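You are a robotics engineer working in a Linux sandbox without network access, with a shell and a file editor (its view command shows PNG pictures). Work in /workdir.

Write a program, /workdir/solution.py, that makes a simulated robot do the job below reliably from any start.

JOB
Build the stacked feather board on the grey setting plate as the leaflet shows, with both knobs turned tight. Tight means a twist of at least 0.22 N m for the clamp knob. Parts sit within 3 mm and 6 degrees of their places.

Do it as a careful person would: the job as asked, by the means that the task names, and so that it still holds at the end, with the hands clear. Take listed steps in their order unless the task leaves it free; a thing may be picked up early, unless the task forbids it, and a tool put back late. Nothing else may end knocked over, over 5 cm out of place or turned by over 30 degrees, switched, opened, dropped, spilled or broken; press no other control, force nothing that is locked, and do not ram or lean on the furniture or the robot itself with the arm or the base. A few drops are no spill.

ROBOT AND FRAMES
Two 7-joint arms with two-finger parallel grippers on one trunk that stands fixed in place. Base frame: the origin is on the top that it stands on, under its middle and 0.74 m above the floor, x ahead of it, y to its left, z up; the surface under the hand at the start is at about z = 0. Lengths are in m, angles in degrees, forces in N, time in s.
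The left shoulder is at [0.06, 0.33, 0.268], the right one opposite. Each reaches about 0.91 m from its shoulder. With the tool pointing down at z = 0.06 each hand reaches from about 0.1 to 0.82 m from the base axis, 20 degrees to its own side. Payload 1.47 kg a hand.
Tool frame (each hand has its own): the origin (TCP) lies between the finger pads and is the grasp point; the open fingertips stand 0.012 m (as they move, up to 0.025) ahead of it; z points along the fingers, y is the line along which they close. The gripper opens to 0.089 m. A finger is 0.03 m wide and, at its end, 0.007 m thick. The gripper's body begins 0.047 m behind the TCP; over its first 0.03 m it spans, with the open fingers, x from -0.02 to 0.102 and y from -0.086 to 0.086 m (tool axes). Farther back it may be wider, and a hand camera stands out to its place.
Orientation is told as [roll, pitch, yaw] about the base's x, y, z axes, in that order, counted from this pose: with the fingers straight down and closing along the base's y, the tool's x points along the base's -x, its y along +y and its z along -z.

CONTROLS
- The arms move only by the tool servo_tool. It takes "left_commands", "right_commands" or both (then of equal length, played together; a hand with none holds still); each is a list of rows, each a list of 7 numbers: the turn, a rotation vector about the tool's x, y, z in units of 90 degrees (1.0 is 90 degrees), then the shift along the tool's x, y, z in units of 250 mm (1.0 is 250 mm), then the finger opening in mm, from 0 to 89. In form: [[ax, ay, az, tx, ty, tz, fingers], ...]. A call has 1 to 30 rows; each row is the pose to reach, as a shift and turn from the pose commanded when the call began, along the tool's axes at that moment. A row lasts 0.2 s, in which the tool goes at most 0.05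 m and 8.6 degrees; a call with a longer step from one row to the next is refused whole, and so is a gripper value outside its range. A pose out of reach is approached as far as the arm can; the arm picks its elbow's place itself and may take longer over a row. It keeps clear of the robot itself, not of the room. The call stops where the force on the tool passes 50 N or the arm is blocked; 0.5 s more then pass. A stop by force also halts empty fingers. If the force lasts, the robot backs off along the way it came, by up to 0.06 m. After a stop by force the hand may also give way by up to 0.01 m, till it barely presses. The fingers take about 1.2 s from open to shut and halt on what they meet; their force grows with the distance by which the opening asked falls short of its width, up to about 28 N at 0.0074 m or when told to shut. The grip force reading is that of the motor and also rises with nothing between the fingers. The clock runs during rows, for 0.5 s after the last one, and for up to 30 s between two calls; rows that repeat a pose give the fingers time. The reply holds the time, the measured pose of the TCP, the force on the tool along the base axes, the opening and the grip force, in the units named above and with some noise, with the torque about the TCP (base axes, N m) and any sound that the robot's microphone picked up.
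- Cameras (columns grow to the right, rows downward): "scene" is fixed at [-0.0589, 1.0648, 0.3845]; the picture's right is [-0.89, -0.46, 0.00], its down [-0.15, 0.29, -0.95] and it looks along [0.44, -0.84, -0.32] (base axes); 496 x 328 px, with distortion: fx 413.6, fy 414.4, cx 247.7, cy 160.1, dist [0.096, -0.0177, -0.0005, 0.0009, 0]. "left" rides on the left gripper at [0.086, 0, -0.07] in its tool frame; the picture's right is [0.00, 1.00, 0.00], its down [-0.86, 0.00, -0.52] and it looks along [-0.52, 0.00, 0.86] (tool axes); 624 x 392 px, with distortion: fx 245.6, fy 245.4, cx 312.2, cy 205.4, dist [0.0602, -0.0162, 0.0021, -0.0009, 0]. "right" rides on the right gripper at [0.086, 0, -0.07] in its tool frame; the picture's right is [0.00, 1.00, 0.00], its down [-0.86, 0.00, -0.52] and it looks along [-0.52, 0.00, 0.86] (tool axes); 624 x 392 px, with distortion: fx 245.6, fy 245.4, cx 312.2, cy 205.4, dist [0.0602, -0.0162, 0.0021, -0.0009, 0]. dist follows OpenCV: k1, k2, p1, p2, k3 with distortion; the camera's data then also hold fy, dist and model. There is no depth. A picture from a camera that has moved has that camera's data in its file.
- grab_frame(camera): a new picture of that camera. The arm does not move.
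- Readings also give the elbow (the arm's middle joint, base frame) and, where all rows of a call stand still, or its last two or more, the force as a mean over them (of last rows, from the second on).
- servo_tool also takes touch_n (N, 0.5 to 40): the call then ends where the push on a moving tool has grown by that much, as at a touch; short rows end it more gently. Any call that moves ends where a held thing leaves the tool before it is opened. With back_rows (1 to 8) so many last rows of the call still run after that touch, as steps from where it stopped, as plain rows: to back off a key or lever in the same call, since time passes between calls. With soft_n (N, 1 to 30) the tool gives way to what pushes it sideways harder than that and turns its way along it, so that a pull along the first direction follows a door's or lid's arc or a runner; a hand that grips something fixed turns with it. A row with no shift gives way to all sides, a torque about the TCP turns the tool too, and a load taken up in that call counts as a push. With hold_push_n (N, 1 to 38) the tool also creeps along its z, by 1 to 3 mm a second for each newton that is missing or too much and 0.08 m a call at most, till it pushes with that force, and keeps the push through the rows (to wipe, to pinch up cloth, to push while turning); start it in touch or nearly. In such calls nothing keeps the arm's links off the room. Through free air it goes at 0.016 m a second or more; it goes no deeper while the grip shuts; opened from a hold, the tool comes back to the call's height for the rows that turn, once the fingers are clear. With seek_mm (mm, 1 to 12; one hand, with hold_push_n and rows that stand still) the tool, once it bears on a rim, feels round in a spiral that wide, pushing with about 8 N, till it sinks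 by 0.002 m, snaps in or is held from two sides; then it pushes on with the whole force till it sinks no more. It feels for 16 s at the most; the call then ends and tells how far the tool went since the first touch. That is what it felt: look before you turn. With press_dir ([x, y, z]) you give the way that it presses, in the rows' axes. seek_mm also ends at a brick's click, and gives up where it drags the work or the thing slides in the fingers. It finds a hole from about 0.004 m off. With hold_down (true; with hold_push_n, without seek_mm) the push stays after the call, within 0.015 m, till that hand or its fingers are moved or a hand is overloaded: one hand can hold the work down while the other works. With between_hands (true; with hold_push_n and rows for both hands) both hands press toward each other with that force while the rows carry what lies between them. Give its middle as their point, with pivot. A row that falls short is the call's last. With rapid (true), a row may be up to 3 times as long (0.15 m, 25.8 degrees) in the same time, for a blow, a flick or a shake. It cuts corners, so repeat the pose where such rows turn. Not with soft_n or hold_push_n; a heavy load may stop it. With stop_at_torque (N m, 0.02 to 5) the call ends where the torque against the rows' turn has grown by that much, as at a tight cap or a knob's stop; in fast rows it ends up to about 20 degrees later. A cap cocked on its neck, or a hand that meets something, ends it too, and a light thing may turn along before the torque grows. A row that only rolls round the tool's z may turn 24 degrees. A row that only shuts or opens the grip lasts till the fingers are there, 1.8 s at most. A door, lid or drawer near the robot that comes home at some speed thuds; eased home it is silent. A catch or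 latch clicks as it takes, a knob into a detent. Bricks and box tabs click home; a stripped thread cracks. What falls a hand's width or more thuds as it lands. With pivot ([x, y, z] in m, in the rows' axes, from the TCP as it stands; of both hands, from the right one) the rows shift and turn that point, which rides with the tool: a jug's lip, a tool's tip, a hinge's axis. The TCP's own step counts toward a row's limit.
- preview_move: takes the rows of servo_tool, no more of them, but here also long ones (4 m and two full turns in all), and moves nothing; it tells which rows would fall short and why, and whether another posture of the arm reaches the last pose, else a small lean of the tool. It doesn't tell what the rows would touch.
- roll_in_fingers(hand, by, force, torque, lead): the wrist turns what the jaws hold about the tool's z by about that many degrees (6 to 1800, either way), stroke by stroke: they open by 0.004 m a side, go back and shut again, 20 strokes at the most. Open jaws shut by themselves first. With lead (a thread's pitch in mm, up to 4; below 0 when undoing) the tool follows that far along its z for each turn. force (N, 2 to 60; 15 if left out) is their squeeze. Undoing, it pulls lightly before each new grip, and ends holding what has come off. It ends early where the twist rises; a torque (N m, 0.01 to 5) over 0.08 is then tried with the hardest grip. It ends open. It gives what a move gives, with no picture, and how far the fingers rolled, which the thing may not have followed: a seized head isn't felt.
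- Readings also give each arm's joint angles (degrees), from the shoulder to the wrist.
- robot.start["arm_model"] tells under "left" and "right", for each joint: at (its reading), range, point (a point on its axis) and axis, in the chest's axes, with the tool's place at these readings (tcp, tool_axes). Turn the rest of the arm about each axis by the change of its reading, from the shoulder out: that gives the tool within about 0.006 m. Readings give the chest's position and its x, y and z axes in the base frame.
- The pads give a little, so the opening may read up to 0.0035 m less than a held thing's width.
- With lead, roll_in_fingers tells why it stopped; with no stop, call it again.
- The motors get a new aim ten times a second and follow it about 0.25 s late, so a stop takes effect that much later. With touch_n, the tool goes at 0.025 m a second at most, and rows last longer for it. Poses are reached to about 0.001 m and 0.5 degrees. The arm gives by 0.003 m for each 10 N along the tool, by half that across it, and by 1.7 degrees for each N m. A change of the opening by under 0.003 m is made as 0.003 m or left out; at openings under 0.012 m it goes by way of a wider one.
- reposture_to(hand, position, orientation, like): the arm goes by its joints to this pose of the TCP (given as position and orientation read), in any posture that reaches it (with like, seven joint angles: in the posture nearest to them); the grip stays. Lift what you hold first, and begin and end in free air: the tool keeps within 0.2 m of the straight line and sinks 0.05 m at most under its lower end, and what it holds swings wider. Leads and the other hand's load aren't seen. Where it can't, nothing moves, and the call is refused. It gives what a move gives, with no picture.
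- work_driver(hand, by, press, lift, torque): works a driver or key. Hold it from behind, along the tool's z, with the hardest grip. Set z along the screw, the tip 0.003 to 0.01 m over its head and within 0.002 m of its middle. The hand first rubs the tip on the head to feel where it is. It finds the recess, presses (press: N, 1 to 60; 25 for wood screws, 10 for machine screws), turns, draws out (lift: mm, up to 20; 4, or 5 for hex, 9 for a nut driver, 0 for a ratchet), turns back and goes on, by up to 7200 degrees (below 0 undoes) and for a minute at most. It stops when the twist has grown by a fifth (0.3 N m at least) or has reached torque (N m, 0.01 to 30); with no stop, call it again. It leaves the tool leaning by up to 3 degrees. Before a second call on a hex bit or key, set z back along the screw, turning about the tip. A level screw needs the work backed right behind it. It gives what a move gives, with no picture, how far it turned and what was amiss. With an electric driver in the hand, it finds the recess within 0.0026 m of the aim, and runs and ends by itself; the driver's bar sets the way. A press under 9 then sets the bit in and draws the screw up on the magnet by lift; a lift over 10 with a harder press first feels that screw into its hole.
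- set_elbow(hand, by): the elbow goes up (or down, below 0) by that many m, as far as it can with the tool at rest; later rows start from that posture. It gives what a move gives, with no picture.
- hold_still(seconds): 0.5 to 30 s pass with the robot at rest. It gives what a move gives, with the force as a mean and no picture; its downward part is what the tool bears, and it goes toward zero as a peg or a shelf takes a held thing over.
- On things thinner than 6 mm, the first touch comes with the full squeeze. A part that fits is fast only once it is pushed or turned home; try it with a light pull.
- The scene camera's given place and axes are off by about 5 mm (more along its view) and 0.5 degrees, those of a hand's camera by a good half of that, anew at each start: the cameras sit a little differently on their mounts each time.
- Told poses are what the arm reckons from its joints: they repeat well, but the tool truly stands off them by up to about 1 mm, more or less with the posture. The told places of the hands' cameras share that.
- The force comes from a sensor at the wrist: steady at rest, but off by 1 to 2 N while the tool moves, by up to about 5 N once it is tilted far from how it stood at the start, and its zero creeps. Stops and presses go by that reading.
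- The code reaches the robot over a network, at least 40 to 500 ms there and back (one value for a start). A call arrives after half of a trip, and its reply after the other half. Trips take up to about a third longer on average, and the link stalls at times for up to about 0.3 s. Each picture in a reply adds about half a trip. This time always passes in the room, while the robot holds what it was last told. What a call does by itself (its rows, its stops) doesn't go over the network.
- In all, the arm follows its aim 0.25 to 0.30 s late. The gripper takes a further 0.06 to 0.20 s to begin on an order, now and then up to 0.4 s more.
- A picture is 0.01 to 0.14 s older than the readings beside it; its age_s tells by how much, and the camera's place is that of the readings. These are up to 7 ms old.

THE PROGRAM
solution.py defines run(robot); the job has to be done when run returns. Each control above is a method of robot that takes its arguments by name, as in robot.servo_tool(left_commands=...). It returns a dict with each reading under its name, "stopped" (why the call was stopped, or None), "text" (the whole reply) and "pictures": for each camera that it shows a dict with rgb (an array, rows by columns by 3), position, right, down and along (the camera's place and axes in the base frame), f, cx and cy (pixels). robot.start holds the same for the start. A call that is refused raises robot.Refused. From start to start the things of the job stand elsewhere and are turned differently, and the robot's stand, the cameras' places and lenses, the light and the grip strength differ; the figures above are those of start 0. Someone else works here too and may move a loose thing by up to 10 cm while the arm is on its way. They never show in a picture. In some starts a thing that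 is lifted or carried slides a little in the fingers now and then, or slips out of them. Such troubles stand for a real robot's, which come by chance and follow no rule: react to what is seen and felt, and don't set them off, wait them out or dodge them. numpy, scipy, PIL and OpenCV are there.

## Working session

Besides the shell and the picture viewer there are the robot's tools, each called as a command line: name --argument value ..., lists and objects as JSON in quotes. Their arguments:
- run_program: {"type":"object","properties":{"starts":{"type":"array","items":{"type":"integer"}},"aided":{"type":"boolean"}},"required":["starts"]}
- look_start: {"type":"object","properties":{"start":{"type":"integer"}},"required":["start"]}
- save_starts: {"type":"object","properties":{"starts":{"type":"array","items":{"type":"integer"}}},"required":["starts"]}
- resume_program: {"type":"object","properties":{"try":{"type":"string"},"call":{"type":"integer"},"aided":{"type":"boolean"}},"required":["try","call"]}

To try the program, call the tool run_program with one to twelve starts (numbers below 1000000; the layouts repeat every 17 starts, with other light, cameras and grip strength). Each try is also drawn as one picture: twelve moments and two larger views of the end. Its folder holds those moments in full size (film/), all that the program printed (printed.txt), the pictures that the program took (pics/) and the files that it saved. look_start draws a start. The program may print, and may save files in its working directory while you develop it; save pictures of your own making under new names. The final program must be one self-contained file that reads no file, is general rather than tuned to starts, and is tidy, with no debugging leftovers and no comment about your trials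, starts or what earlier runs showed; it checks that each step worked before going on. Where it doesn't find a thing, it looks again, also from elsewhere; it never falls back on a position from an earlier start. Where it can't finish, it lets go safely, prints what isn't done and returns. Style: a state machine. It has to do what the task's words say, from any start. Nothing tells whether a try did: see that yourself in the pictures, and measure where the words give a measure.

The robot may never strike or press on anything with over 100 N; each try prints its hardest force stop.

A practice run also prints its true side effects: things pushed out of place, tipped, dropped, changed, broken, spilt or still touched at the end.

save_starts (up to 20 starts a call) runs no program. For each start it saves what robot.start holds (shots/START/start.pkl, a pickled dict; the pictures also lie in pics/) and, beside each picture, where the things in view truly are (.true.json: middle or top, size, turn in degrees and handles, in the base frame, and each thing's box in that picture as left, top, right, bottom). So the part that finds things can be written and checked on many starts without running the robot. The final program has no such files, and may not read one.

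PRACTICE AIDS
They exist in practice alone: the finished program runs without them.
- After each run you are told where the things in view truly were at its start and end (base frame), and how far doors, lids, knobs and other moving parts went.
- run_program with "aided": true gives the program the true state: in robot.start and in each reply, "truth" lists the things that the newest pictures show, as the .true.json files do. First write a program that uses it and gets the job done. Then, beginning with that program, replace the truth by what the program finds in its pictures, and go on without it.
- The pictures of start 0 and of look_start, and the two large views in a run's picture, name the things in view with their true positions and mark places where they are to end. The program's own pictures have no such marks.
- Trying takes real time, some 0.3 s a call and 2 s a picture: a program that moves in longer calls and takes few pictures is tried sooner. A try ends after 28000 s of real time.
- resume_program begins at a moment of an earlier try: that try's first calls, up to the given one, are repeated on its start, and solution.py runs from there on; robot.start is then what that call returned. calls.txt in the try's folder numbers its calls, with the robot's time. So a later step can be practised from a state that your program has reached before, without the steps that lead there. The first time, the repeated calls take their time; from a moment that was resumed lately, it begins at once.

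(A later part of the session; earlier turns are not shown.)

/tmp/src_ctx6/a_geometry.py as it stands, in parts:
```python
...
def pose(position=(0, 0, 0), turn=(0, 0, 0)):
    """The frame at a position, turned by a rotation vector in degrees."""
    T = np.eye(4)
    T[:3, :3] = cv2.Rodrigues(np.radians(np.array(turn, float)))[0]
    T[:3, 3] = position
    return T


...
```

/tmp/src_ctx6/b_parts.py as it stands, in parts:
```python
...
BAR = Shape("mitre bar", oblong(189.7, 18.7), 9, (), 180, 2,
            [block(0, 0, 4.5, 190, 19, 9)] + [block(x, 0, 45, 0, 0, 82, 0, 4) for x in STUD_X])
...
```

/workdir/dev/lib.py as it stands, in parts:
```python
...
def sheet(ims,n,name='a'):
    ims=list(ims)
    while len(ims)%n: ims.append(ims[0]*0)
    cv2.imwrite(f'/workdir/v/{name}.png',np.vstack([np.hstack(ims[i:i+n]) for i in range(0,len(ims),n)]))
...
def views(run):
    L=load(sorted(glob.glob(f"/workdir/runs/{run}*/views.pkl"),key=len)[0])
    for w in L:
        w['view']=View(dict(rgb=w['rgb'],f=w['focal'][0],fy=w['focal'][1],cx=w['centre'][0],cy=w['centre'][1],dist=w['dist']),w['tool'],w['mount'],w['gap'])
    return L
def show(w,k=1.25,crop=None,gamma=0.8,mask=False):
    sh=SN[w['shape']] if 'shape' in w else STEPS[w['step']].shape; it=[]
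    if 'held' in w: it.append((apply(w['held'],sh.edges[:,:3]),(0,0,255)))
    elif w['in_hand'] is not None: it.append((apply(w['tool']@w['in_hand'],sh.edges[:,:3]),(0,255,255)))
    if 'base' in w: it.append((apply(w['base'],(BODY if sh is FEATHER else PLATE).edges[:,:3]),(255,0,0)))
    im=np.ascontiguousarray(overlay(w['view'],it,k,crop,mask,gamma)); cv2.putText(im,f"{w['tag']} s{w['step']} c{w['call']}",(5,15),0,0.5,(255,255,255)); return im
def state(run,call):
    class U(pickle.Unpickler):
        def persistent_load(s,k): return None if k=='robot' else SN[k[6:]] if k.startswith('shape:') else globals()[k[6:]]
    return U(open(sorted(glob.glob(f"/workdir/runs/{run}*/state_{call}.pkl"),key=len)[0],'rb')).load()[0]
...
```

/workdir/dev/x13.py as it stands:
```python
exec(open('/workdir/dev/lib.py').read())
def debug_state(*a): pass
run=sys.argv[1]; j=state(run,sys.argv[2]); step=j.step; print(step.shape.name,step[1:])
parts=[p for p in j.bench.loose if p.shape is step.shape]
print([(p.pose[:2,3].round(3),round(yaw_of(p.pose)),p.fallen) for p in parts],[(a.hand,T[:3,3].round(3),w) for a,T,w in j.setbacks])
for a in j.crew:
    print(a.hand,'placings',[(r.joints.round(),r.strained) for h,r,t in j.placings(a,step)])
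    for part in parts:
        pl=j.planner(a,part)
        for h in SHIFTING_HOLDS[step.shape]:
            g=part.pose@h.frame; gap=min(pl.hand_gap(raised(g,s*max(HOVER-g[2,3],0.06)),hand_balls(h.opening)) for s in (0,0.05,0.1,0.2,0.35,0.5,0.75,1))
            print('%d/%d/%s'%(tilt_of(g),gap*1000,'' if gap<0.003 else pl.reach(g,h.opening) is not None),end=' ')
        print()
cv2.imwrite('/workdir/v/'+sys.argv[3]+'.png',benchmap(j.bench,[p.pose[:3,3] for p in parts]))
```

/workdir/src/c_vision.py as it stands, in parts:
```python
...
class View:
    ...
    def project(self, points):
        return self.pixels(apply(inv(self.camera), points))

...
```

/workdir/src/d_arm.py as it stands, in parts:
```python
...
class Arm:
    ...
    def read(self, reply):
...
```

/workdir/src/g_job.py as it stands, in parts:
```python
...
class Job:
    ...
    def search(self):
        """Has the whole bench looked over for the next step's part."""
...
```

```bash
cd /workdir; export OMP_NUM_THREADS=1; python dev/x13.py 033_start8 471 a; python dev/x13.py 033_start29 465 b; python dev/x13.py 033_start2/ 55 c 2>&1 | tail -5; python - <<'E'
import cv2,numpy as np
ims=[cv2.imread(f'/workdir/v/{n}.png') for n in 'ab']
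cv2.imwrite('/workdir/v/a.png',np.vstack([i[100:,:] for i in ims]))
E
```

```text
feather (1, 40.0)
[(array([0.228, 0.055]), -170, False), (array([ 0.3 , -0.22]), 1, False)] [('right', array([ 0.507, -0.341,  0.027]), 1), ('left', array([0.21 , 0.014, 0.027]), 1)]
left placings [(array([ 61.,  -1.,   0., 128.,   0.,  53.,  31.]), np.False_), (array([ 58.,   8.,  -0., 116.,   6.,  67.,  25.]), np.False_)]
0/-1/ 0/-19/ 0/-2/ 14/-19/ 14/-17/ 15/-7/ 14/2/ 14/-18/ 15/0/ 14/-9/ 27/-10/ 27/-16/ 28/-16/ 27/1/ 27/-15/ 28/0/ 27/-11/ 40/-13/ 40/-16/ 40/2/ 40/-5/ 40/1/ 40/-15/ 50/-13/ 50/-15/ 50/-6/ 50/-6/ 50/-6/ 50/-9/ 0/-1/ 0/-19/ 0/-2/ 14/2/ 14/-18/ 14/0/ 14/-9/ 14/-19/ 14/-17/ 14/-10/ 27/1/ 27/-15/ 27/0/ 27/-11/ 27/-10/ 27/-16/ 27/-16/ 40/2/ 40/-5/ 40/1/ 40/-15/ 40/-13/ 40/-16/ 50/2/ 50/2/ 50/3/False 50/-9/ 50/-13/ 50/-15/ 
0/36/True 0/36/True 0/37/True 14/38/True 14/22/True 15/39/True 14/33/True 14/30/True 15/39/True 14/-13/ 27/16/True 27/0/ 28/17/True 27/25/False 27/33/True 28/38/False 27/-28/ 40/-4/ 40/-20/ 40/6/False 40/16/False 40/16/False 40/-36/ 50/-13/ 50/-25/ 50/-6/ 50/-6/ 50/-6/ 50/-42/ 0/26/True 0/9/True 0/26/True 14/38/True 14/30/True 14/39/True 14/28/True 14/-4/ 14/-14/ 14/7/True 27/27/False 27/33/True 27/38/False 27/5/False 27/-19/ 27/-20/ 27/8/True 40/12/False 40/34/False 40/34/False 40/-22/ 40/-24/ 40/-20/ 50/3/False 50/29/False 50/30/False 50/-42/ 50/-21/ 50/-25/ 
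right placings [(array([ 51., -19.,  -0., 146.,  -0.,  53.,  81.]), np.False_), (array([ 44., -17.,   0., 144.,  14.,  57.,  66.]), np.False_)]
0/-1/ 0/-19/ 0/-2/ 14/-19/ 14/-17/ 15/-7/ 14/2/ 14/-18/ 15/0/ 14/-9/ 27/-10/ 27/-16/ 28/-16/ 27/1/ 27/-15/ 28/0/ 27/-11/ 40/-13/ 40/-16/ 40/2/ 40/-5/ 40/1/ 40/-15/ 50/-13/ 50/-15/ 50/-6/ 50/-6/ 50/-6/ 50/-9/ 0/-1/ 0/-19/ 0/-2/ 14/2/ 14/-18/ 14/0/ 14/-9/ 14/-19/ 14/-17/ 14/-10/ 27/1/ 27/-15/ 27/0/ 27/-11/ 27/-10/ 27/-16/ 27/-16/ 40/2/ 40/-5/ 40/1/ 40/-15/ 40/-13/ 40/-16/ 50/2/ 50/2/ 50/3/False 50/-9/ 50/-13/ 50/-15/ 
0/36/True 0/36/True 0/37/True 14/38/True 14/22/True 15/39/True 14/38/True 14/30/True 15/39/True 14/29/False 27/16/True 27/0/ 28/17/True 27/25/False 27/33/True 28/38/True 27/14/False 40/-4/ 40/-20/ 40/6/False 40/16/True 40/16/True 40/6/False 50/-13/ 50/-25/ 50/-6/ 50/-6/ 50/-6/ 50/-6/ 0/26/True 0/9/True 0/26/True 14/38/True 14/30/True 14/39/True 14/39/False 14/-4/ 14/-14/ 14/7/True 27/37/False 27/33/True 27/38/True 27/38/False 27/-19/ 27/-20/ 27/8/True 40/33/False 40/34/True 40/34/True 40/20/False 40/-24/ 40/-20/ 50/25/False 50/29/True 50/30/True 50/0/ 50/-21/ 50/-25/ 
feather (1, 40.0)
[(array([ 0.595, -0.047]), 104, False), (array([0.28, 0.  ]), 0, False)] [('left', array([ 0.383, -0.018,  0.029]), 1), ('right', array([0.23 , 0.258, 0.095]), 3), ('left', array([0.079, 0.063, 0.029]), 3)]
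left placings [(array([ 39., -53.,   0., 167.,  -0.,  66.,   9.]), np.True_), (array([ 37., -38.,  -0., 158.,   2.,  72.,   7.]), np.False_)]
0/-20/ 0/-13/ 0/-20/ 15/-13/ 15/-13/ 15/-5/ 15/-20/ 15/-13/ 15/-20/ 15/-20/ 28/-17/ 28/-14/ 28/1/ 28/-41/ 28/-20/ 28/-42/ 28/-22/ 40/-19/ 40/-14/ 40/-42/ 40/-24/ 40/-42/ 40/-36/ 50/-20/ 50/-12/ 50/-42/ 50/-42/ 50/-42/ 50/-42/ 0/-6/ 0/-13/ 0/-10/ 15/-19/ 15/-13/ 15/-19/ 15/-11/ 15/-13/ 15/-13/ 15/-4/ 28/-41/ 28/-13/ 28/-42/ 28/-22/ 28/-17/ 28/-14/ 28/1/ 40/-42/ 40/-24/ 40/-42/ 40/-36/ 40/-19/ 40/-14/ 50/-42/ 50/-42/ 50/-42/ 50/-42/ 50/-20/ 50/-12/ 
0/36/True 0/36/True 0/37/True 14/38/True 14/39/True 15/39/True 14/38/True 14/39/True 15/39/True 14/39/True 27/37/True 27/14/True 28/33/True 27/37/True 27/37/True 28/38/True 27/38/True 40/26/True 40/-9/ 40/16/True 40/16/True 40/16/True 40/16/True 50/11/True 50/-20/ 50/-6/ 50/-6/ 50/-6/ 50/-6/ 0/36/True 0/17/True 0/37/True 14/38/True 14/39/True 14/39/True 14/39/True 14/25/True 14/-7/ 14/11/True 27/37/True 27/37/True 27/38/True 27/38/True 27/11/True 27/-20/ 27/-3/ 40/33/True 40/34/True 40/34/True 40/34/True 40/0/ 40/-23/ 50/29/True 50/29/True 50/30/True 50/30/True 50/-17/ 50/-20/ 
right placings [(array([ 72.,  18.,  -0., 103.,  -0.,  58., 102.]), np.False_), (array([ 68.,  17.,  -1., 106.,  15.,  56.,  90.]), np.False_)]
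0/-20/ 0/-13/ 0/-20/ 15/-13/ 15/-13/ 15/-5/ 15/-20/ 15/-13/ 15/-20/ 15/-20/ 28/-17/ 28/-14/ 28/1/ 28/-41/ 28/-20/ 28/-42/ 28/-22/ 40/-19/ 40/-14/ 40/-42/ 40/-24/ 40/-42/ 40/-36/ 50/-20/ 50/-12/ 50/-42/ 50/-42/ 50/-42/ 50/-42/ 0/-6/ 0/-13/ 0/-10/ 15/-19/ 15/-13/ 15/-19/ 15/-11/ 15/-13/ 15/-13/ 15/-4/ 28/-41/ 28/-13/ 28/-42/ 28/-22/ 28/-17/ 28/-14/ 28/1/ 40/-42/ 40/-24/ 40/-42/ 40/-36/ 40/-19/ 40/-14/ 50/-42/ 50/-42/ 50/-42/ 50/-42/ 50/-20/ 50/-12/ 
0/36/True 0/36/True 0/37/True 14/38/True 14/39/True 15/39/True 14/38/True 14/39/True 15/39/True 14/39/True 27/37/True 27/14/True 28/33/True 27/37/True 27/37/True 28/38/True 27/38/True 40/26/True 40/-9/ 40/16/True 40/16/True 40/16/True 40/16/True 50/11/True 50/-20/ 50/-6/ 50/-6/ 50/-6/ 50/-6/ 0/36/True 0/17/True 0/37/True 14/38/True 14/39/True 14/39/True 14/39/True 14/25/True 14/-7/ 14/11/True 27/37/True 27/37/True 27/38/True 27/38/True 27/11/True 27/-20/ 27/-3/ 40/33/True 40/34/True 40/34/True 40/34/True 40/0/ 40/-23/ 50/29/True 50/29/True 50/30/True 50/30/True 50/-17/ 50/-20/ 
  File "/workdir/dev/x13.py", line 3, in <module>
    run=sys.argv[1]; j=state(run,sys.argv[2]); step=j.step; print(step.shape.name,step[1:])
                       ~~~~~^^^^^^^^^^^^^^^^^
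  File "<string>", line 48, in state
IndexError: list index out of range
```

View /workdir/v/a.png

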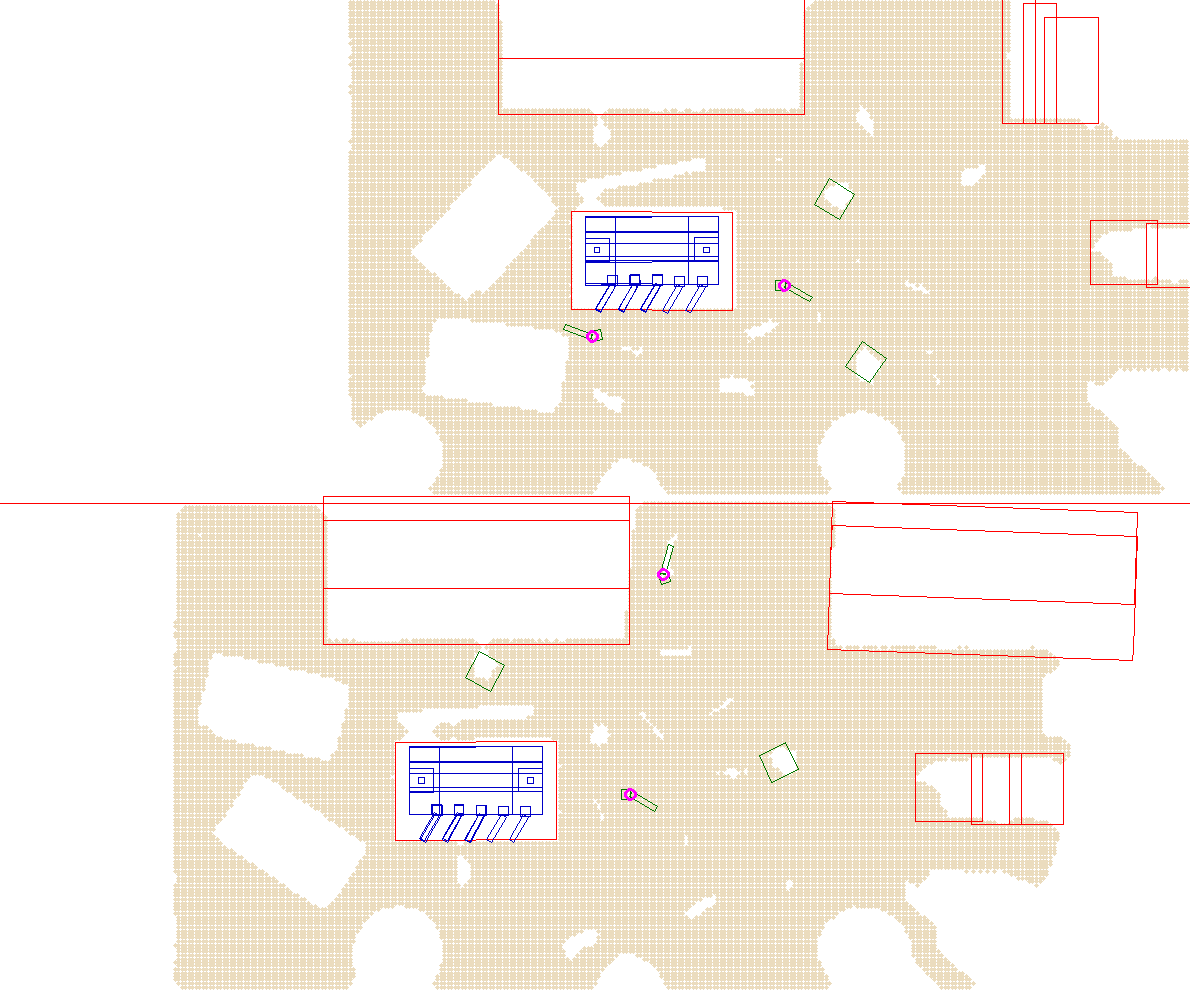

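```bash
cd /workdir; export OMP_NUM_THREADS=1; ls runs/033_start2/ | head -30; ./lg 033_start2 "^   see" | head -40;  ./lg 033_start13 "^   see|^\[" | tail -32
```

```text
cal_left.pkl
calls.txt
film
film.png
log.txt
pics
printed.txt
solution.py
state_25.pkl
state_38.pkl
state_42.pkl
state_55.pkl
state_61.pkl
state_67.pkl
state_73.pkl
state_79.pkl
state_85.pkl
state_91.pkl
survey.pkl
views.pkl
== /workdir/runs/033_start2
calibrated left 10 [85.9 3.02 -71.48] [334.66 369.43] -90.12 0.96
{'mitre bar': 1, 'body': 2, 'feather': 10, 'spacer': 2, 'knob': 2}
[choose call 25 t 48]
 None feather [356. 227.] left [20. -21. -0. 148. -0. 53. -5.] gap 11 lean 0 0 
 close [0. -0.3] 0.1 0.92 1.00
 gap 8.0 [0.44 -0.17 -0.16]
carry: the left arm was stopped (stopped (left hand): the held thing left the tool; the commanded pose is now the measured one)
[recover call 38 t 82]
[choose call 42 t 85]
 fallen [(0.66, 0.85), (0.6, 0.82), (0.5, 0.84)]
 fallen [(0.6, 0.75), (0.45, 0.8)]
 lies [443.24 338.03 11.82] [-0.9 0.44 -0.01] [([0.446, 0.338, 0.012], 90)]
[choose call 55 t 118]
choose: no mitre bar can be brought to its seat
[recover call 55 t 118]
[choose call 55 t 118]
 fallen []
[choose call 61 t 136]
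choose: no mitre bar can be brought to its seat
[recover call 61 t 136]
[choose call 61 t 136]
 fallen []
[choose call 67 t 154]
choose: no mitre bar can be brought to its seat
[recover call 67 t 154]
[choose call 67 t 154]
 fallen []
[choose call 73 t 172]
choose: no mitre bar can be brought to its seat
[recover call 73 t 172]
[choose call 73 t 172]
 fallen []
[choose call 79 t 189]
choose: no mitre bar can be brought to its seat
[recover call 79 t 189]
[choose call 79 t 189]
 fallen []
[choose call 85 t 206]
choose: no mitre bar can be brought to its seat
 gap 32.8 [-0.25 -0.06 0.31]
 base [-0.39 -0.96 0.19] -0.1 0.09 0.39 held [0.39 0.19] 0.57 0.78
 enter (0, 0) [-0.75 0.2 -4.46] [0.1 0.1 -0.3] False
 check body [-0.28 -0.94] 0.2 0.82 1.00
 (1, -56.0) feather [399. 380.] left [-11. -19. -0. 146. 14. 56. 70.] gap 24 lean 12 12 
 close [0.19 0.16] -0.3 1.00 0.85
 gap 7.9 [0.08 -0.12 -0.14]
 base [0.64 -1.6 -0.44] -0.3 0.42 0.71 held [-0.06 -0.18] 0.78 0.67
 enter (0, 0) [0.49 0.05 -3.62] [-0.6 0.3 1.5] False
 lowered [0.01 -0.28 3.81] [0.6 -0.4 0. ] True
 check body [1.18 -1.38] 0.2 0.42 0.76 check feather [-0.22 0.81] 0.3 0.67 1.00
 (1, -24.0) feather [253. -205.] left [38. 22. 36. 106. -21. 45. -159.] gap 37 lean 12 12 
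 close [0.14 0.52] -0.1 1.00 0.99
 gap 7.9 [0.47 -0.13 0.66]
 base [0.34 -0.34 -0.05] -0.1 0.50 0.68 held [0.19 -0.1 ] 0.78 0.65
 enter (0, 0) [0.75 -0.15 -2.17] [0. 0.8 0.3] True
 base [0.74 0.06 0.1 ] -0.0 0.50 0.74 held [0.09 -0.02] 0.78 0.69
 enter (0, 0) [-0.69 0.16 -4.34] [-0.4 0.2 1.4] False
 lowered [-1.24 0.18 5.44] [-0.8 0.3 0.9] True
 check body [1.57 -1.98] -0.2 0.50 0.72 check feather [-0.64 -3.3 ] 1.1 0.75 0.39
check: the feather is not in its seat
 fallen [(0.26, 0.68)]
 fallen [(0.33, 0.51)]
 lies [239.77 251.19 79.23] [0.24 -0.48 -0.85] [([0.238, 0.25, 0.078], 26)]
choose: no feather can be brought to its seat
choose: no feather can be brought to its seat
choose: no feather can be brought to its seat
choose: no feather can be brought to its seat
choose: no feather can be brought to its seat
choose: no feather can be brought to its seat
choose: no feather can be brought to its seat
Not done: feather, feather, feather, feather, knob, knob
```

```bash
cd /workdir; export OMP_NUM_THREADS=1; cat > dev/x14.py <<'E'
exec(open('/workdir/dev/lib.py').read())
ims=[]
for run in ('033_start2','033_start13'):
    L=[w for w in views(run) if w['tag']=='examine'][-3:]
    for w in L:
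        c=w['view'].project(w['held'][None,:3,3])[0]; x,y=int(np.clip(c[0]-100,0,424)),int(np.clip(c[1]-75,0,242))
        ims.append(show(w,2.0,(x,y,x+200,y+150)))
sheet(ims,3)
j=state('033_start2',55); print([(p.shape.name,p.pose[:3,3].round(3),p.fallen) for p in j.bench.loose], j.hints)
j=state('033_start2',42); print([(p.shape.name,p.pose[:3,3].round(3),p.fallen) for p in j.bench.loose if p.shape is BAR], j.hints)
E
python dev/x14.py
```

```text
[('body', array([0.393, 0.674, 0.   ]), False), ('body', array([0.144, 0.5  , 0.   ]), False), ('feather', array([ 0.214, -0.088,  0.   ]), False), ('feather', array([0.349, 0.127, 0.   ]), False), ('feather', array([0.503, 0.129, 0.   ]), False), ('feather', array([0.435, 0.063, 0.   ]), False), ('feather', array([0.221, 0.215, 0.   ]), False), ('feather', array([ 0.572, -0.011,  0.   ]), False), ('feather', array([0.081, 0.184, 0.   ]), False), ('feather', array([ 0.537, -0.086,  0.   ]), False), ('spacer', array([0.332, 0.001, 0.   ]), False), ('spacer', array([0.589, 0.119, 0.   ]), False), ('knob', array([ 0.431, -0.023,  0.   ]), False), ('feather', array([0.509, 0.312, 0.   ]), False), ('knob', array([0.278, 0.111, 0.   ]), False), ('feather', array([0.434, 0.349, 0.013]), True)] [(<__main__.Shape object at 0x7fe78d1db4d0>, array([0.436, 0.29 ]))]
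[('mitre bar', array([0.437, 0.29 , 0.   ]), False)] [(<__main__.Shape object at 0x7fe78d1d2b10>, array([0.455, 0.356]))]
```

View /workdir/v/a.png

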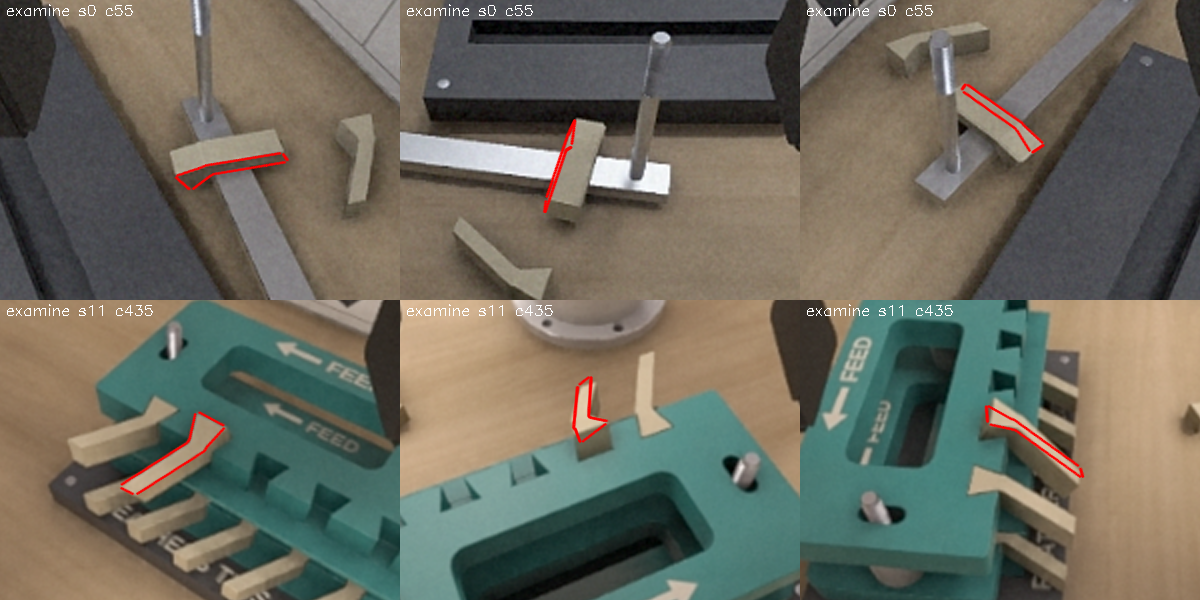

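```bash
cd /workdir; grep -n "" runs/033_start13/calls.txt | sed -n 392,430p | cut -c1-220; grep -B2 -A1 "lowered" runs/0{26,27,29,30,33}*/log.txt | sed 's/  */ /g' | cut -c1-150
```

```text
392:392 757.6 s preview_move
393:393 759.3 s servo_tool
394:394 759.8 s grab_frame
395:395 760.8 s preview_move
396:396 762.0 s servo_tool
397:397 764.2 s servo_tool
398:398 764.8 s grab_frame
399:399 767.7 s servo_tool
400:400 769.7 s servo_tool
401:401 772.3 s servo_tool
402:402 776.6 s reposture_to
403:403 779.8 s servo_tool
404:404 780.3 s grab_frame
405:405 782.6 s servo_tool
406:406 784.6 s servo_tool
407:407 786.6 s servo_tool
408:408 788.8 s servo_tool
409:409 790.1 s servo_tool
410:410 790.6 s grab_frame
411:411 793.0 s servo_tool
412:412 795.0 s servo_tool
413:413 797.1 s servo_tool
414:414 799.1 s servo_tool
415:415 801.0 s servo_tool
416:416 802.6 s servo_tool
417:417 804.1 s servo_tool
418:418 805.7 s servo_tool
419:419 806.3 s grab_frame
420:420 807.1 s grab_frame
421:421 808.5 s servo_tool
422:422 809.1 s grab_frame
423:423 813.1 s reposture_to
424:424 815.6 s servo_tool
425:425 816.0 s grab_frame
426:426 819.8 s reposture_to
427:427 820.3 s grab_frame
428:428 824.1 s reposture_to
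429:429 824.6 s grab_frame
430:430 832.9 s reposture_to
runs/026_start2/log.txt- base [-0.32 0.24 -0.54] -0.3 0.53 0.86 held [-0.17 -0.02] 0.89 0.71 slide [-1.03 -0.12 2.02] 1.8 0.93
runs/026_start2/log.txt- enter (0.7, 0) [ 0.02 -0.12 -3.05] [0.4 0.1 0.1] False
runs/026_start2/log.txt: lowered [ 0.31 -0.53 3.1 ] [0.2 0. 0.9] True
runs/026_start2/log.txt-lower: the feather stops short of its seat
--
runs/027_start10/log.txt- base [-0.21 0.53 0.05] -0.1 0.50 0.89 held [0.47 0.34] 0.84 0.89 slide [ 0.98 0.48 -0.56] 1.5 0.90
runs/027_start10/log.txt- enter (0, 0) [ 0.01 0.18 -4.15] [ 0. -0.3 0.9] False
runs/027_start10/log.txt: lowered [0.27 0.6 4. ] [0.1 0.2 0.4] True
runs/027_start10/log.txt-lower: the feather stops short of its seat
--
runs/027_start16/log.txt- base [ 0.2 0.02 -0.2 ] 0.2 0.50 0.78 held [1.93 0.93] 0.89 0.68 slide [0.78 0.86 2.53] 0.7 0.91
runs/027_start16/log.txt- enter (0, 0) [-0.32 -0.14 -3.51] [-1.1 0.1 0.4] False
runs/027_start16/log.txt: lowered [-0.18 -0.36 8.9 ] [-0.4 -0.5 0.8] True
runs/027_start16/log.txt-lower: the feather stops short of its seat
--
runs/033_start13/log.txt- base [ 0.64 -1.6 -0.44] -0.3 0.42 0.71 held [-0.06 -0.18] 0.78 0.67
runs/033_start13/log.txt- enter (0, 0) [ 0.49 0.05 -3.62] [-0.6 0.3 1.5] False
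runs/033_start13/log.txt: lowered [ 0.01 -0.28 3.81] [ 0.6 -0.4 0. ] True
runs/033_start13/log.txt- check body [ 1.18 -1.38] 0.2 0.42 0.76 check feather [-0.22 0.81] 0.3 0.67 1.00
--
runs/033_start13/log.txt- base [0.74 0.06 0.1 ] -0.0 0.50 0.74 held [ 0.09 -0.02] 0.78 0.69
runs/033_start13/log.txt- enter (0, 0) [-0.69 0.16 -4.34] [-0.4 0.2 1.4] False
runs/033_start13/log.txt: lowered [-1.24 0.18 5.44] [-0.8 0.3 0.9] True
runs/033_start13/log.txt- check body [ 1.57 -1.98] -0.2 0.50 0.72 check feather [-0.64 -3.3 ] 1.1 0.75 0.39
--
runs/033_start18/log.txt- base [-0.2 -0.06 1.13] 0.4 0.61 0.30 held [0.13 0.01] 0.81 0.92
runs/033_start18/log.txt- enter (0, 0) [ 0.4 -0.56 -3.87] [ 0. -0.1 0.8] False
runs/033_start18/log.txt: lowered [ 0.6 -0.2 8.3] [-0.2 -0.2 1.7] True
runs/033_start18/log.txt-lower: the feather stops short of its seat
--
runs/033_start18/log.txt- base [-0.16 -1.63 0.72] -0.0 0.63 0.65 held [1.4 0.51] 0.81 0.90
runs/033_start18/log.txt- enter (0, 0) [-0.11 -0.4 -3.31] [-0.8 -0.5 1.3] False
runs/033_start18/log.txt: lowered [0.52 0.08 5. ] [ 0.5 -0.7 0.5] True
runs/033_start18/log.txt- check body [-0.77 -0.35] -1.4 0.69 0.75 check feather [0.82 0.68] 1.6 0.68 0.98
```

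```bash
cd /workdir; cat > dev/x15.py <<'E'
import glob,re,numpy as np
rows=[]
for f in sorted(glob.glob('/workdir/runs/0[23]*/log.txt')):
    L=open(f).read().splitlines(); cur=None
    for i,l in enumerate(L):
        m=re.match(r'\s+(\(\d, [-\d.]+\)|None)\s+(fallen )?(\w+).*\] (left|right) \[(.*)\] gap \S+ lean (\d+)',l)
        if m: cur=(m[3],m[4],int(m[6]),m[1],'place strained' in l)
        m=re.match(r'\s+enter (\(.*?\)) \[(.*?)\] \[(.*?)\] (\w+)',l)
        if m and cur and cur[0]=='feather':
            rows.append((f.split('/')[3],cur,np.array(m[2].split(),float),np.array(m[3].split(),float),m[4]=='True',re.sub(' +',' ',L[i+1])[:100]))
ok=[r for r in rows if not r[4]]
print(len(rows),len(ok))
for lean in (0,12):
    F=np.array([r[3][2] for r in ok if r[1][2]==lean]); print(lean,len(F),np.percentile(F,[5,50,90,97,100]), 'touched',sum(r[4] for r in rows if r[1][2]==lean))
for r in ok:
    if r[3][2]>=0.7 or 'lowered' in r[5]: print(r[0],r[1][1:],r[2],r[3],r[5][:90].replace('check ',''))
E
python dev/x15.py
```

```text
327 281
0 255 [-0.3  0.   0.3  0.8  1.7] touched 44
12 26 [-0.275  0.05   0.95   1.65   2.1  ] touched 2
022_start0 ('left', 0, '(1, 8.0)', False) [-0.03  0.15 -4.  ] [ 0.3  0.5 -0.4]  lowered [0.41 0.16 0.3 ] [0.6 0.4 1.2] False
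022_start0 ('left', 0, '(1, 40.0)', False) [ 0.22  0.05 -3.78] [0.4 0.6 0.2]  lowered [ 0.23 0.12 -0.7 ] [0.6 0.3 1.3] False
022_start0 ('right', 0, '(1, 72.0)', False) [ 0.14  0.1  -4.26] [-0.2 -0.3  0.1]  lowered [ 0.42 0.25 -0.1 ] [-0.1 0.7 -0.2] False
025_start1 ('left', 0, '(0, -56.0)', False) [-0.04 -0.29 -3.74] [ 0.1 -0.1  0.1]  lowered [-0.25 -0.17 -0. ] [ 0. 0.5 -0.4] False
025_start1 ('left', 0, '(0, -24.0)', False) [-0.03 -0.21 -4.59] [ 0.5 -0.2  0.8]  lowered [ 0.21 -0. 0.3 ] [-0.2 0.6 -0.7] False
025_start1 ('left', 0, '(0, 8.0)', False) [ 0.23  0.18 -4.54] [ 0.  -0.5  0.3]  lowered [ 0.12 -0.01 0.3 ] [ 0.2 -0.6 -0.6] False
025_start1 ('left', 0, '(0, 40.0)', False) [ 0.04 -0.05 -3.96] [ 0.1 -0.1  0. ]  lowered [-0.07 0.22 -0.3 ] [-0.3 0.3 0.4] False
025_start1 ('left', 0, '(0, 72.0)', False) [ 0.28  0.01 -4.1 ] [ 0.1 -0.5  0.2]  lowered [ 0.35 0.24 -0.1 ] [ 0. 0.1 -0.7] False
025_start1 ('left', 0, '(1, -56.0)', False) [ 0.39  0.03 -4.05] [0.  0.3 0.3]  lowered [ 0.17 -0.09 -0.3 ] [ 0.1 0.4 -0.5] False
025_start1 ('left', 0, '(1, -24.0)', False) [ 0.27 -0.06 -4.3 ] [-0.1 -0.5  0.1]  lowered [ 0.27 -0.16 -0.2 ] [-0.1 0.6 -1. ] False
025_start1 ('right', 0, '(1, 8.0)', False) [ 0.03 -0.37 -4.16] [0.1 0.1 0. ]  lowered [ 0.29 -0.06 -0.1 ] [-0.1 0.3 0.3] False
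025_start1 ('left', 0, '(1, 40.0)', False) [ 0.29 -0.25 -4.59] [-0.3  0.3 -0.1]  lowered [0.46 0.03 0.9 ] [ 0.1 0.6 -0.4] False
025_start1 ('left', 0, '(1, 72.0)', False) [ 0.2   0.32 -3.74] [-0.4 -1.5  0.5]  lowered [-0.05 0.42 -0.5 ] [ 0. 0.5 -0.4] False
025_start2 ('left', 0, '(0, -56.0)', False) [-0.21 -0.26 -4.21] [0.1 0.5 0. ]  lowered [-0.52 -0.28 -0.6 ] [0. 0.4 0.3] False
025_start2 ('left', 0, '(0, -24.0)', False) [ 0.19 -0.34 -3.9 ] [0.  0.1 0.1]  lowered [ 0.64 -0.17 -0.4 ] [-0.1 0. -0.3] False
025_start2 ('left', 0, '(0, 8.0)', False) [ 0.33 -0.1  -4.25] [-0.1  0.3  0.1]  lowered [ 0.35 -0.14 -0.1 ] [0.1 0.5 0. ] False
025_start2 ('left', 0, '(0, 40.0)', False) [-0.01 -0.42 -4.31] [0.  0.2 0.1]  lowered [-0.07 -0.03 -0.2 ] [ 0.5 0.8 -0.1] False
025_start2 ('left', 0, '(0, 72.0)', False) [-0.36  0.06 -4.5 ] [-0.1 -0.2  0.1]  lowered [-0.05 0.29 0. ] [0.4 0.5 0.3] False
025_start2 ('left', 0, '(1, -56.0)', False) [ 0.26  0.35 -3.71] [-0.3  0.2  0.9]  lowered [-0.73 -0.54 9.5 ] [-0.6 0.9 1.7] True
025_start2 ('left', 0, '(1, -56.0)', False) [-0.11  0.04 -4.76] [ 0.   0.  -0.2]  lowered [0.23 0.4 0.6 ] [0. 0.7 0.6] False
025_start2 ('left', 12, '(1, -24.0)', False) [ 0.43  0.09 -4.43] [0.  0.1 0. ]  lowered [-0.21 0.45 0.37] [0.6 1.4 0.6] False
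025_start2 ('left', 0, '(1, 8.0)', False) [ 0.16 -0.2  -4.54] [0.1 0.  0.5]  lowered [-0.23 -0.37 0.2 ] [0. 0.3 0.6] False
025_start2 ('left', 0, '(1, 40.0)', False) [ 0.08 -0.2  -4.04] [-0.3 -0.1  0. ]  lowered [ 0.47 -0.31 -0.7 ] [0.1 0.6 0.8] False
025_start2 ('left', 0, '(1, 72.0)', False) [-0.32  0.13 -4.14] [ 0.   0.  -0.1]  lowered [-0.39 0. -0.3 ] [0.1 0.3 0.7] False
025_start3 ('left', 0, '(0, -56.0)', False) [-0.05 -0.14 -4.15] [-0.3  0.  -0.5]  lowered [-0.04 -0.01 0.1 ] [-0.3 0.2 0.2] False
025_start3 ('left', 0, '(0, -24.0)', False) [ 0.1  -0.31 -4.36] [-0.2 -0.2  0. ]  lowered [ 0.54 -0.23 0.5 ] [-0.4 0.2 0.1] False
025_start3 ('left', 0, '(0, 8.0)', False) [ 0.34 -0.43 -4.25] [-0.5  0.  -0.1]  lowered [ 0.13 -0.02 0.6 ] [-0.6 0.2 -0.1] False
025_start3 ('left', 0, '(0, 40.0)', False) [-0.03  0.26 -4.16] [-0.2 -0.3  0.1]  lowered [0.5 0.21 0. ] [-0.7 -0.2 0.2] False
025_start3 ('left', 0, '(0, 72.0)', False) [ 0.55 -0.1  -4.26] [ 0.2  0.4 -0.1]  lowered [-0.13 0.33 -0.4 ] [-0.2 0. -0.2] False
025_start3 ('left', 0, '(1, -56.0)', False) [ 0.25 -0.74 -3.8 ] [-0.1 -0.3  0. ]  lowered [-0.07 -0.58 -0.2 ] [-0.7 0.5 0.6] False
025_start3 ('left', 0, '(1, -24.0)', False) [ 0.28  0.13 -3.95] [ 0.4 -0.8 -0.1]  lowered [ 0.22 -0.49 0.4 ] [-0.9 0.4 -0.1] False
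025_start3 ('right', 0, '(1, 8.0)', False) [ 0.07 -0.09 -4.79] [-0.7 -0.3  0.1]  lowered [0.15 0.17 0.3 ] [ 0.2 -0.3 0. ] False
025_start3 ('right', 0, '(1, 40.0)', False) [ 0.26 -0.48 -4.05] [ 0.   0.4 -0.1]  lowered [-0.41 0.15 -0.5 ] [ 0.3 -0.5 -0.6] False
025_start3 ('right', 0, '(1, 72.0)', False) [-0.1   0.02 -4.61] [ 0.  -0.1  0. ]  lowered [-0.01 0.29 0.1 ] [-0.1 -0.2 -0.2] False
026_start2 ('left', 0, '(0, 72.0)', True) [ 0.02 -0.12 -3.05] [0.4 0.1 0.1]  lowered [ 0.31 -0.53 3.1 ] [0.2 0. 0.9] True
026_start4 ('left', 0, '(1, -56.0)', False) [ 0.4  -0.19 -3.57] [-0.4  0.2  1. ]  body [-0.06 -0.54] 0.0 0.54 0.83 feather [-0.12 0.52] 0.6 0.68 0.99
027_start10 ('left', 0, '(0, -56.0)', False) [ 0.01  0.18 -4.15] [ 0.  -0.3  0.9]  lowered [0.27 0.6 4. ] [0.1 0.2 0.4] True
027_start14 ('right', 0, '(1, -56.0)', False) [-0.01  0.56 -2.65] [-0.8 -0.3  1.7]  body [-0.06 0.08] -0.2 0.60 0.91 feather [-0.02 0.73] 1.2 0.68 1.00
027_start16 ('left', 0, '(1, -56.0)', True) [-0.32 -0.14 -3.51] [-1.1  0.1  0.4]  lowered [-0.18 -0.36 8.9 ] [-0.4 -0.5 0.8] True
027_start7 ('right', 0, '(1, 72.0)', False) [ 0.17  0.49 -3.44] [-1.3 -0.2  1.7]  body [0.39 1.99] -0.3 0.69 0.74 feather [-1.36 -0.1 ] 0.0 0.68 0.91
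033_start13 ('left', 12, '(1, -56.0)', False) [ 0.49  0.05 -3.62] [-0.6  0.3  1.5]  lowered [ 0.01 -0.28 3.81] [ 0.6 -0.4 0. ] True
033_start13 ('left', 12, '(1, -24.0)', False) [-0.69  0.16 -4.34] [-0.4  0.2  1.4]  lowered [-1.24 0.18 5.44] [-0.8 0.3 0.9] True
033_start18 ('left', 0, '(1, 40.0)', False) [ 0.4  -0.56 -3.87] [ 0.  -0.1  0.8]  lowered [ 0.6 -0.2 8.3] [-0.2 -0.2 1.7] True
033_start18 ('left', 0, '(1, 40.0)', False) [-0.11 -0.4  -3.31] [-0.8 -0.5  1.3]  lowered [0.52 0.08 5. ] [ 0.5 -0.7 0.5] True
033_start24 ('right', 0, '(1, 72.0)', False) [ 0.53 -0.38 -2.75] [-1.   0.1  1.6]  body [-1.1 1.31] -1.1 0.70 0.83 feather [0.16 1.51] 1.2 0.65 0.79
033_start29 ('left', 12, '(1, -24.0)', False) [ 0.61 -0.08 -3.24] [-0.9  0.6  2.1]  body [-0.5 2.3] 0.1 0.50 0.79 feather [0.2 0.15] 0.3 0.69 1.00
```

```bash
cd /workdir; cat > dev/x15.py <<'E'
import glob,re,numpy as np,collections
rows=[]
for f in sorted(glob.glob('/workdir/runs/02[6-9]*/log.txt')+glob.glob('/workdir/runs/03*/log.txt')):
    L=open(f).read().splitlines(); cur=None
    for i,l in enumerate(L):
        m=re.match(r'\s+(\(\d, [-\d.]+\)|None)\s+(fallen )?(\w+).*\] (left|right) \[(.*)\] gap \S+ lean (\d+)',l)
        if m: cur=(m[3],m[4],int(m[6]),m[1],'place strained' in l); n=0
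        m=re.search(r'held \[(.*?)\] (\S+) (\S+)',l)
        if m and cur:
            e=re.match(r'\s+enter (\(.*?\)) \[(.*?)\] \[(.*?)\] (\w+)',L[i+1]) if i+1<len(L) else None
            rows.append((f.split('/')[3],cur,n,np.array(m[1].split(),float),float(m[3]),e and np.array(e[3].split(),float),e and e[4]=='True',i+2<len(L) and 'lowered' in L[i+2])); n+=1
for s in ('mitre','body','spacer','knob','feather'):
    R=[r for r in rows if r[1][0]==s]
    print(s,len(R),'touched',sum(bool(r[6]) for r in R),'resid',np.percentile([r[5][2] for r in R if r[6] is False],[0,50,90,97,100]),'held x first',np.percentile([r[3][0] for r in R if r[2]==0],[0,3,50,90,97,100]).round(2))
R=[r for r in rows if r[1][0]=='feather']
print('first:',[(r[3][0],r[4],r[6],r[7]) for r in R if r[2]==0 and abs(r[3][0])>0.9])
print('later:',[(r[2],r[3][0],r[6],r[7]) for r in R if r[2]>0])
E
python dev/x15.py | sed 's/np.float64//g; s/False/F/g; s/True/T/g'
```

```text
mitre 36 touched 6 resid [-0.4    0.     0.2    0.322  0.4  ] held x first [-1.01 -0.73  0.14  0.63  0.69  0.86]
body 52 touched 0 resid [-0.6  0.   0.2  0.3  0.4] held x first [-1.9  -1.08  0.15  0.51  0.9   1.8 ]
spacer 54 touched 0 resid [-0.5  0.   0.3  0.4  0.6] held x first [-1.32 -1.16 -0.16  0.67  1.02  2.54]
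knob 38 touched 0 resid [-0.7    0.     0.4    0.589  1.   ] held x first [-2.27 -2.12 -1.23 -0.49 -0.29 -0.27]
feather 293 touched 37 resid [-0.6    0.     0.3    0.962  2.1  ] held x first [-0.96 -0.46  0.35  0.97  1.72  2.79]
first: [((1.1), 0.86, F, F), ((2.07), 0.71, None, F), ((2.07), 0.71, None, F), ((1.57), 0.7, T, F), ((0.95), 0.65, F, F), ((1.22), 0.71, F, F), ((0.97), 0.74, F, F), ((1.24), 0.69, None, F), ((1.96), 0.68, None, F), ((1.94), 0.68, None, F), ((0.91), 0.83, F, F), ((0.94), 0.69, F, F), ((2.46), 0.67, F, F), ((0.94), 0.79, F, F), ((1.93), 0.68, F, T), ((1.24), 0.78, F, F), ((0.96), 0.88, F, F), ((2.31), 0.47, None, F), ((1.38), 0.8, T, F), ((1.08), 0.78, T, F), ((1.2), 0.72, T, F), ((1.52), 0.68, None, F), ((0.98), 0.75, F, F), ((0.91), 0.67, F, F), ((1.08), 0.75, F, F), ((1.62), 0.88, F, F), ((1.55), 0.88, T, F), ((1.4), 0.9, F, T), ((1.18), 0.75, T, F), ((2.79), 0.73, None, F), ((1.05), 0.79, F, F), ((1.32), 0.72, F, F), ((-0.96), 0.69, F, F), ((0.94), 0.83, T, F), ((1.18), 0.82, F, F)]
later: [(1, (0.05), T, F), (2, (-0.17), F, T), (1, (0.01), T, F), (2, (0.12), F, F), (1, (-0.54), F, F), (1, (0.02), F, F), (1, (0.1), T, F), (2, (-0.02), F, F), (1, (0.0), T, F), (2, (-0.06), T, F), (3, (0.14), F, F), (1, (0.02), F, F), (1, (0.05), T, F), (2, (0.07), T, F), (3, (-0.23), F, F), (1, (0.17), T, F), (2, (-0.31), T, F), (3, (0.14), F, F), (1, (0.05), T, F), (2, (0.04), T, F), (3, (0.03), F, F), (1, (0.08), F, F), (1, (0.09), F, T), (1, (0.13), F, T), (1, (0.01), T, F), (2, (0.07), F, F), (1, (0.09), F, F), (1, (-0.18), T, F), (2, (0.09), F, F), (1, (0.22), F, F), (1, (0.26), F, F), (1, (0.05), T, F), (2, (-0.12), T, F), (3, (0.07), T, F), (4, (-0.03), T, F), (5, (0.07), T, F)]
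```

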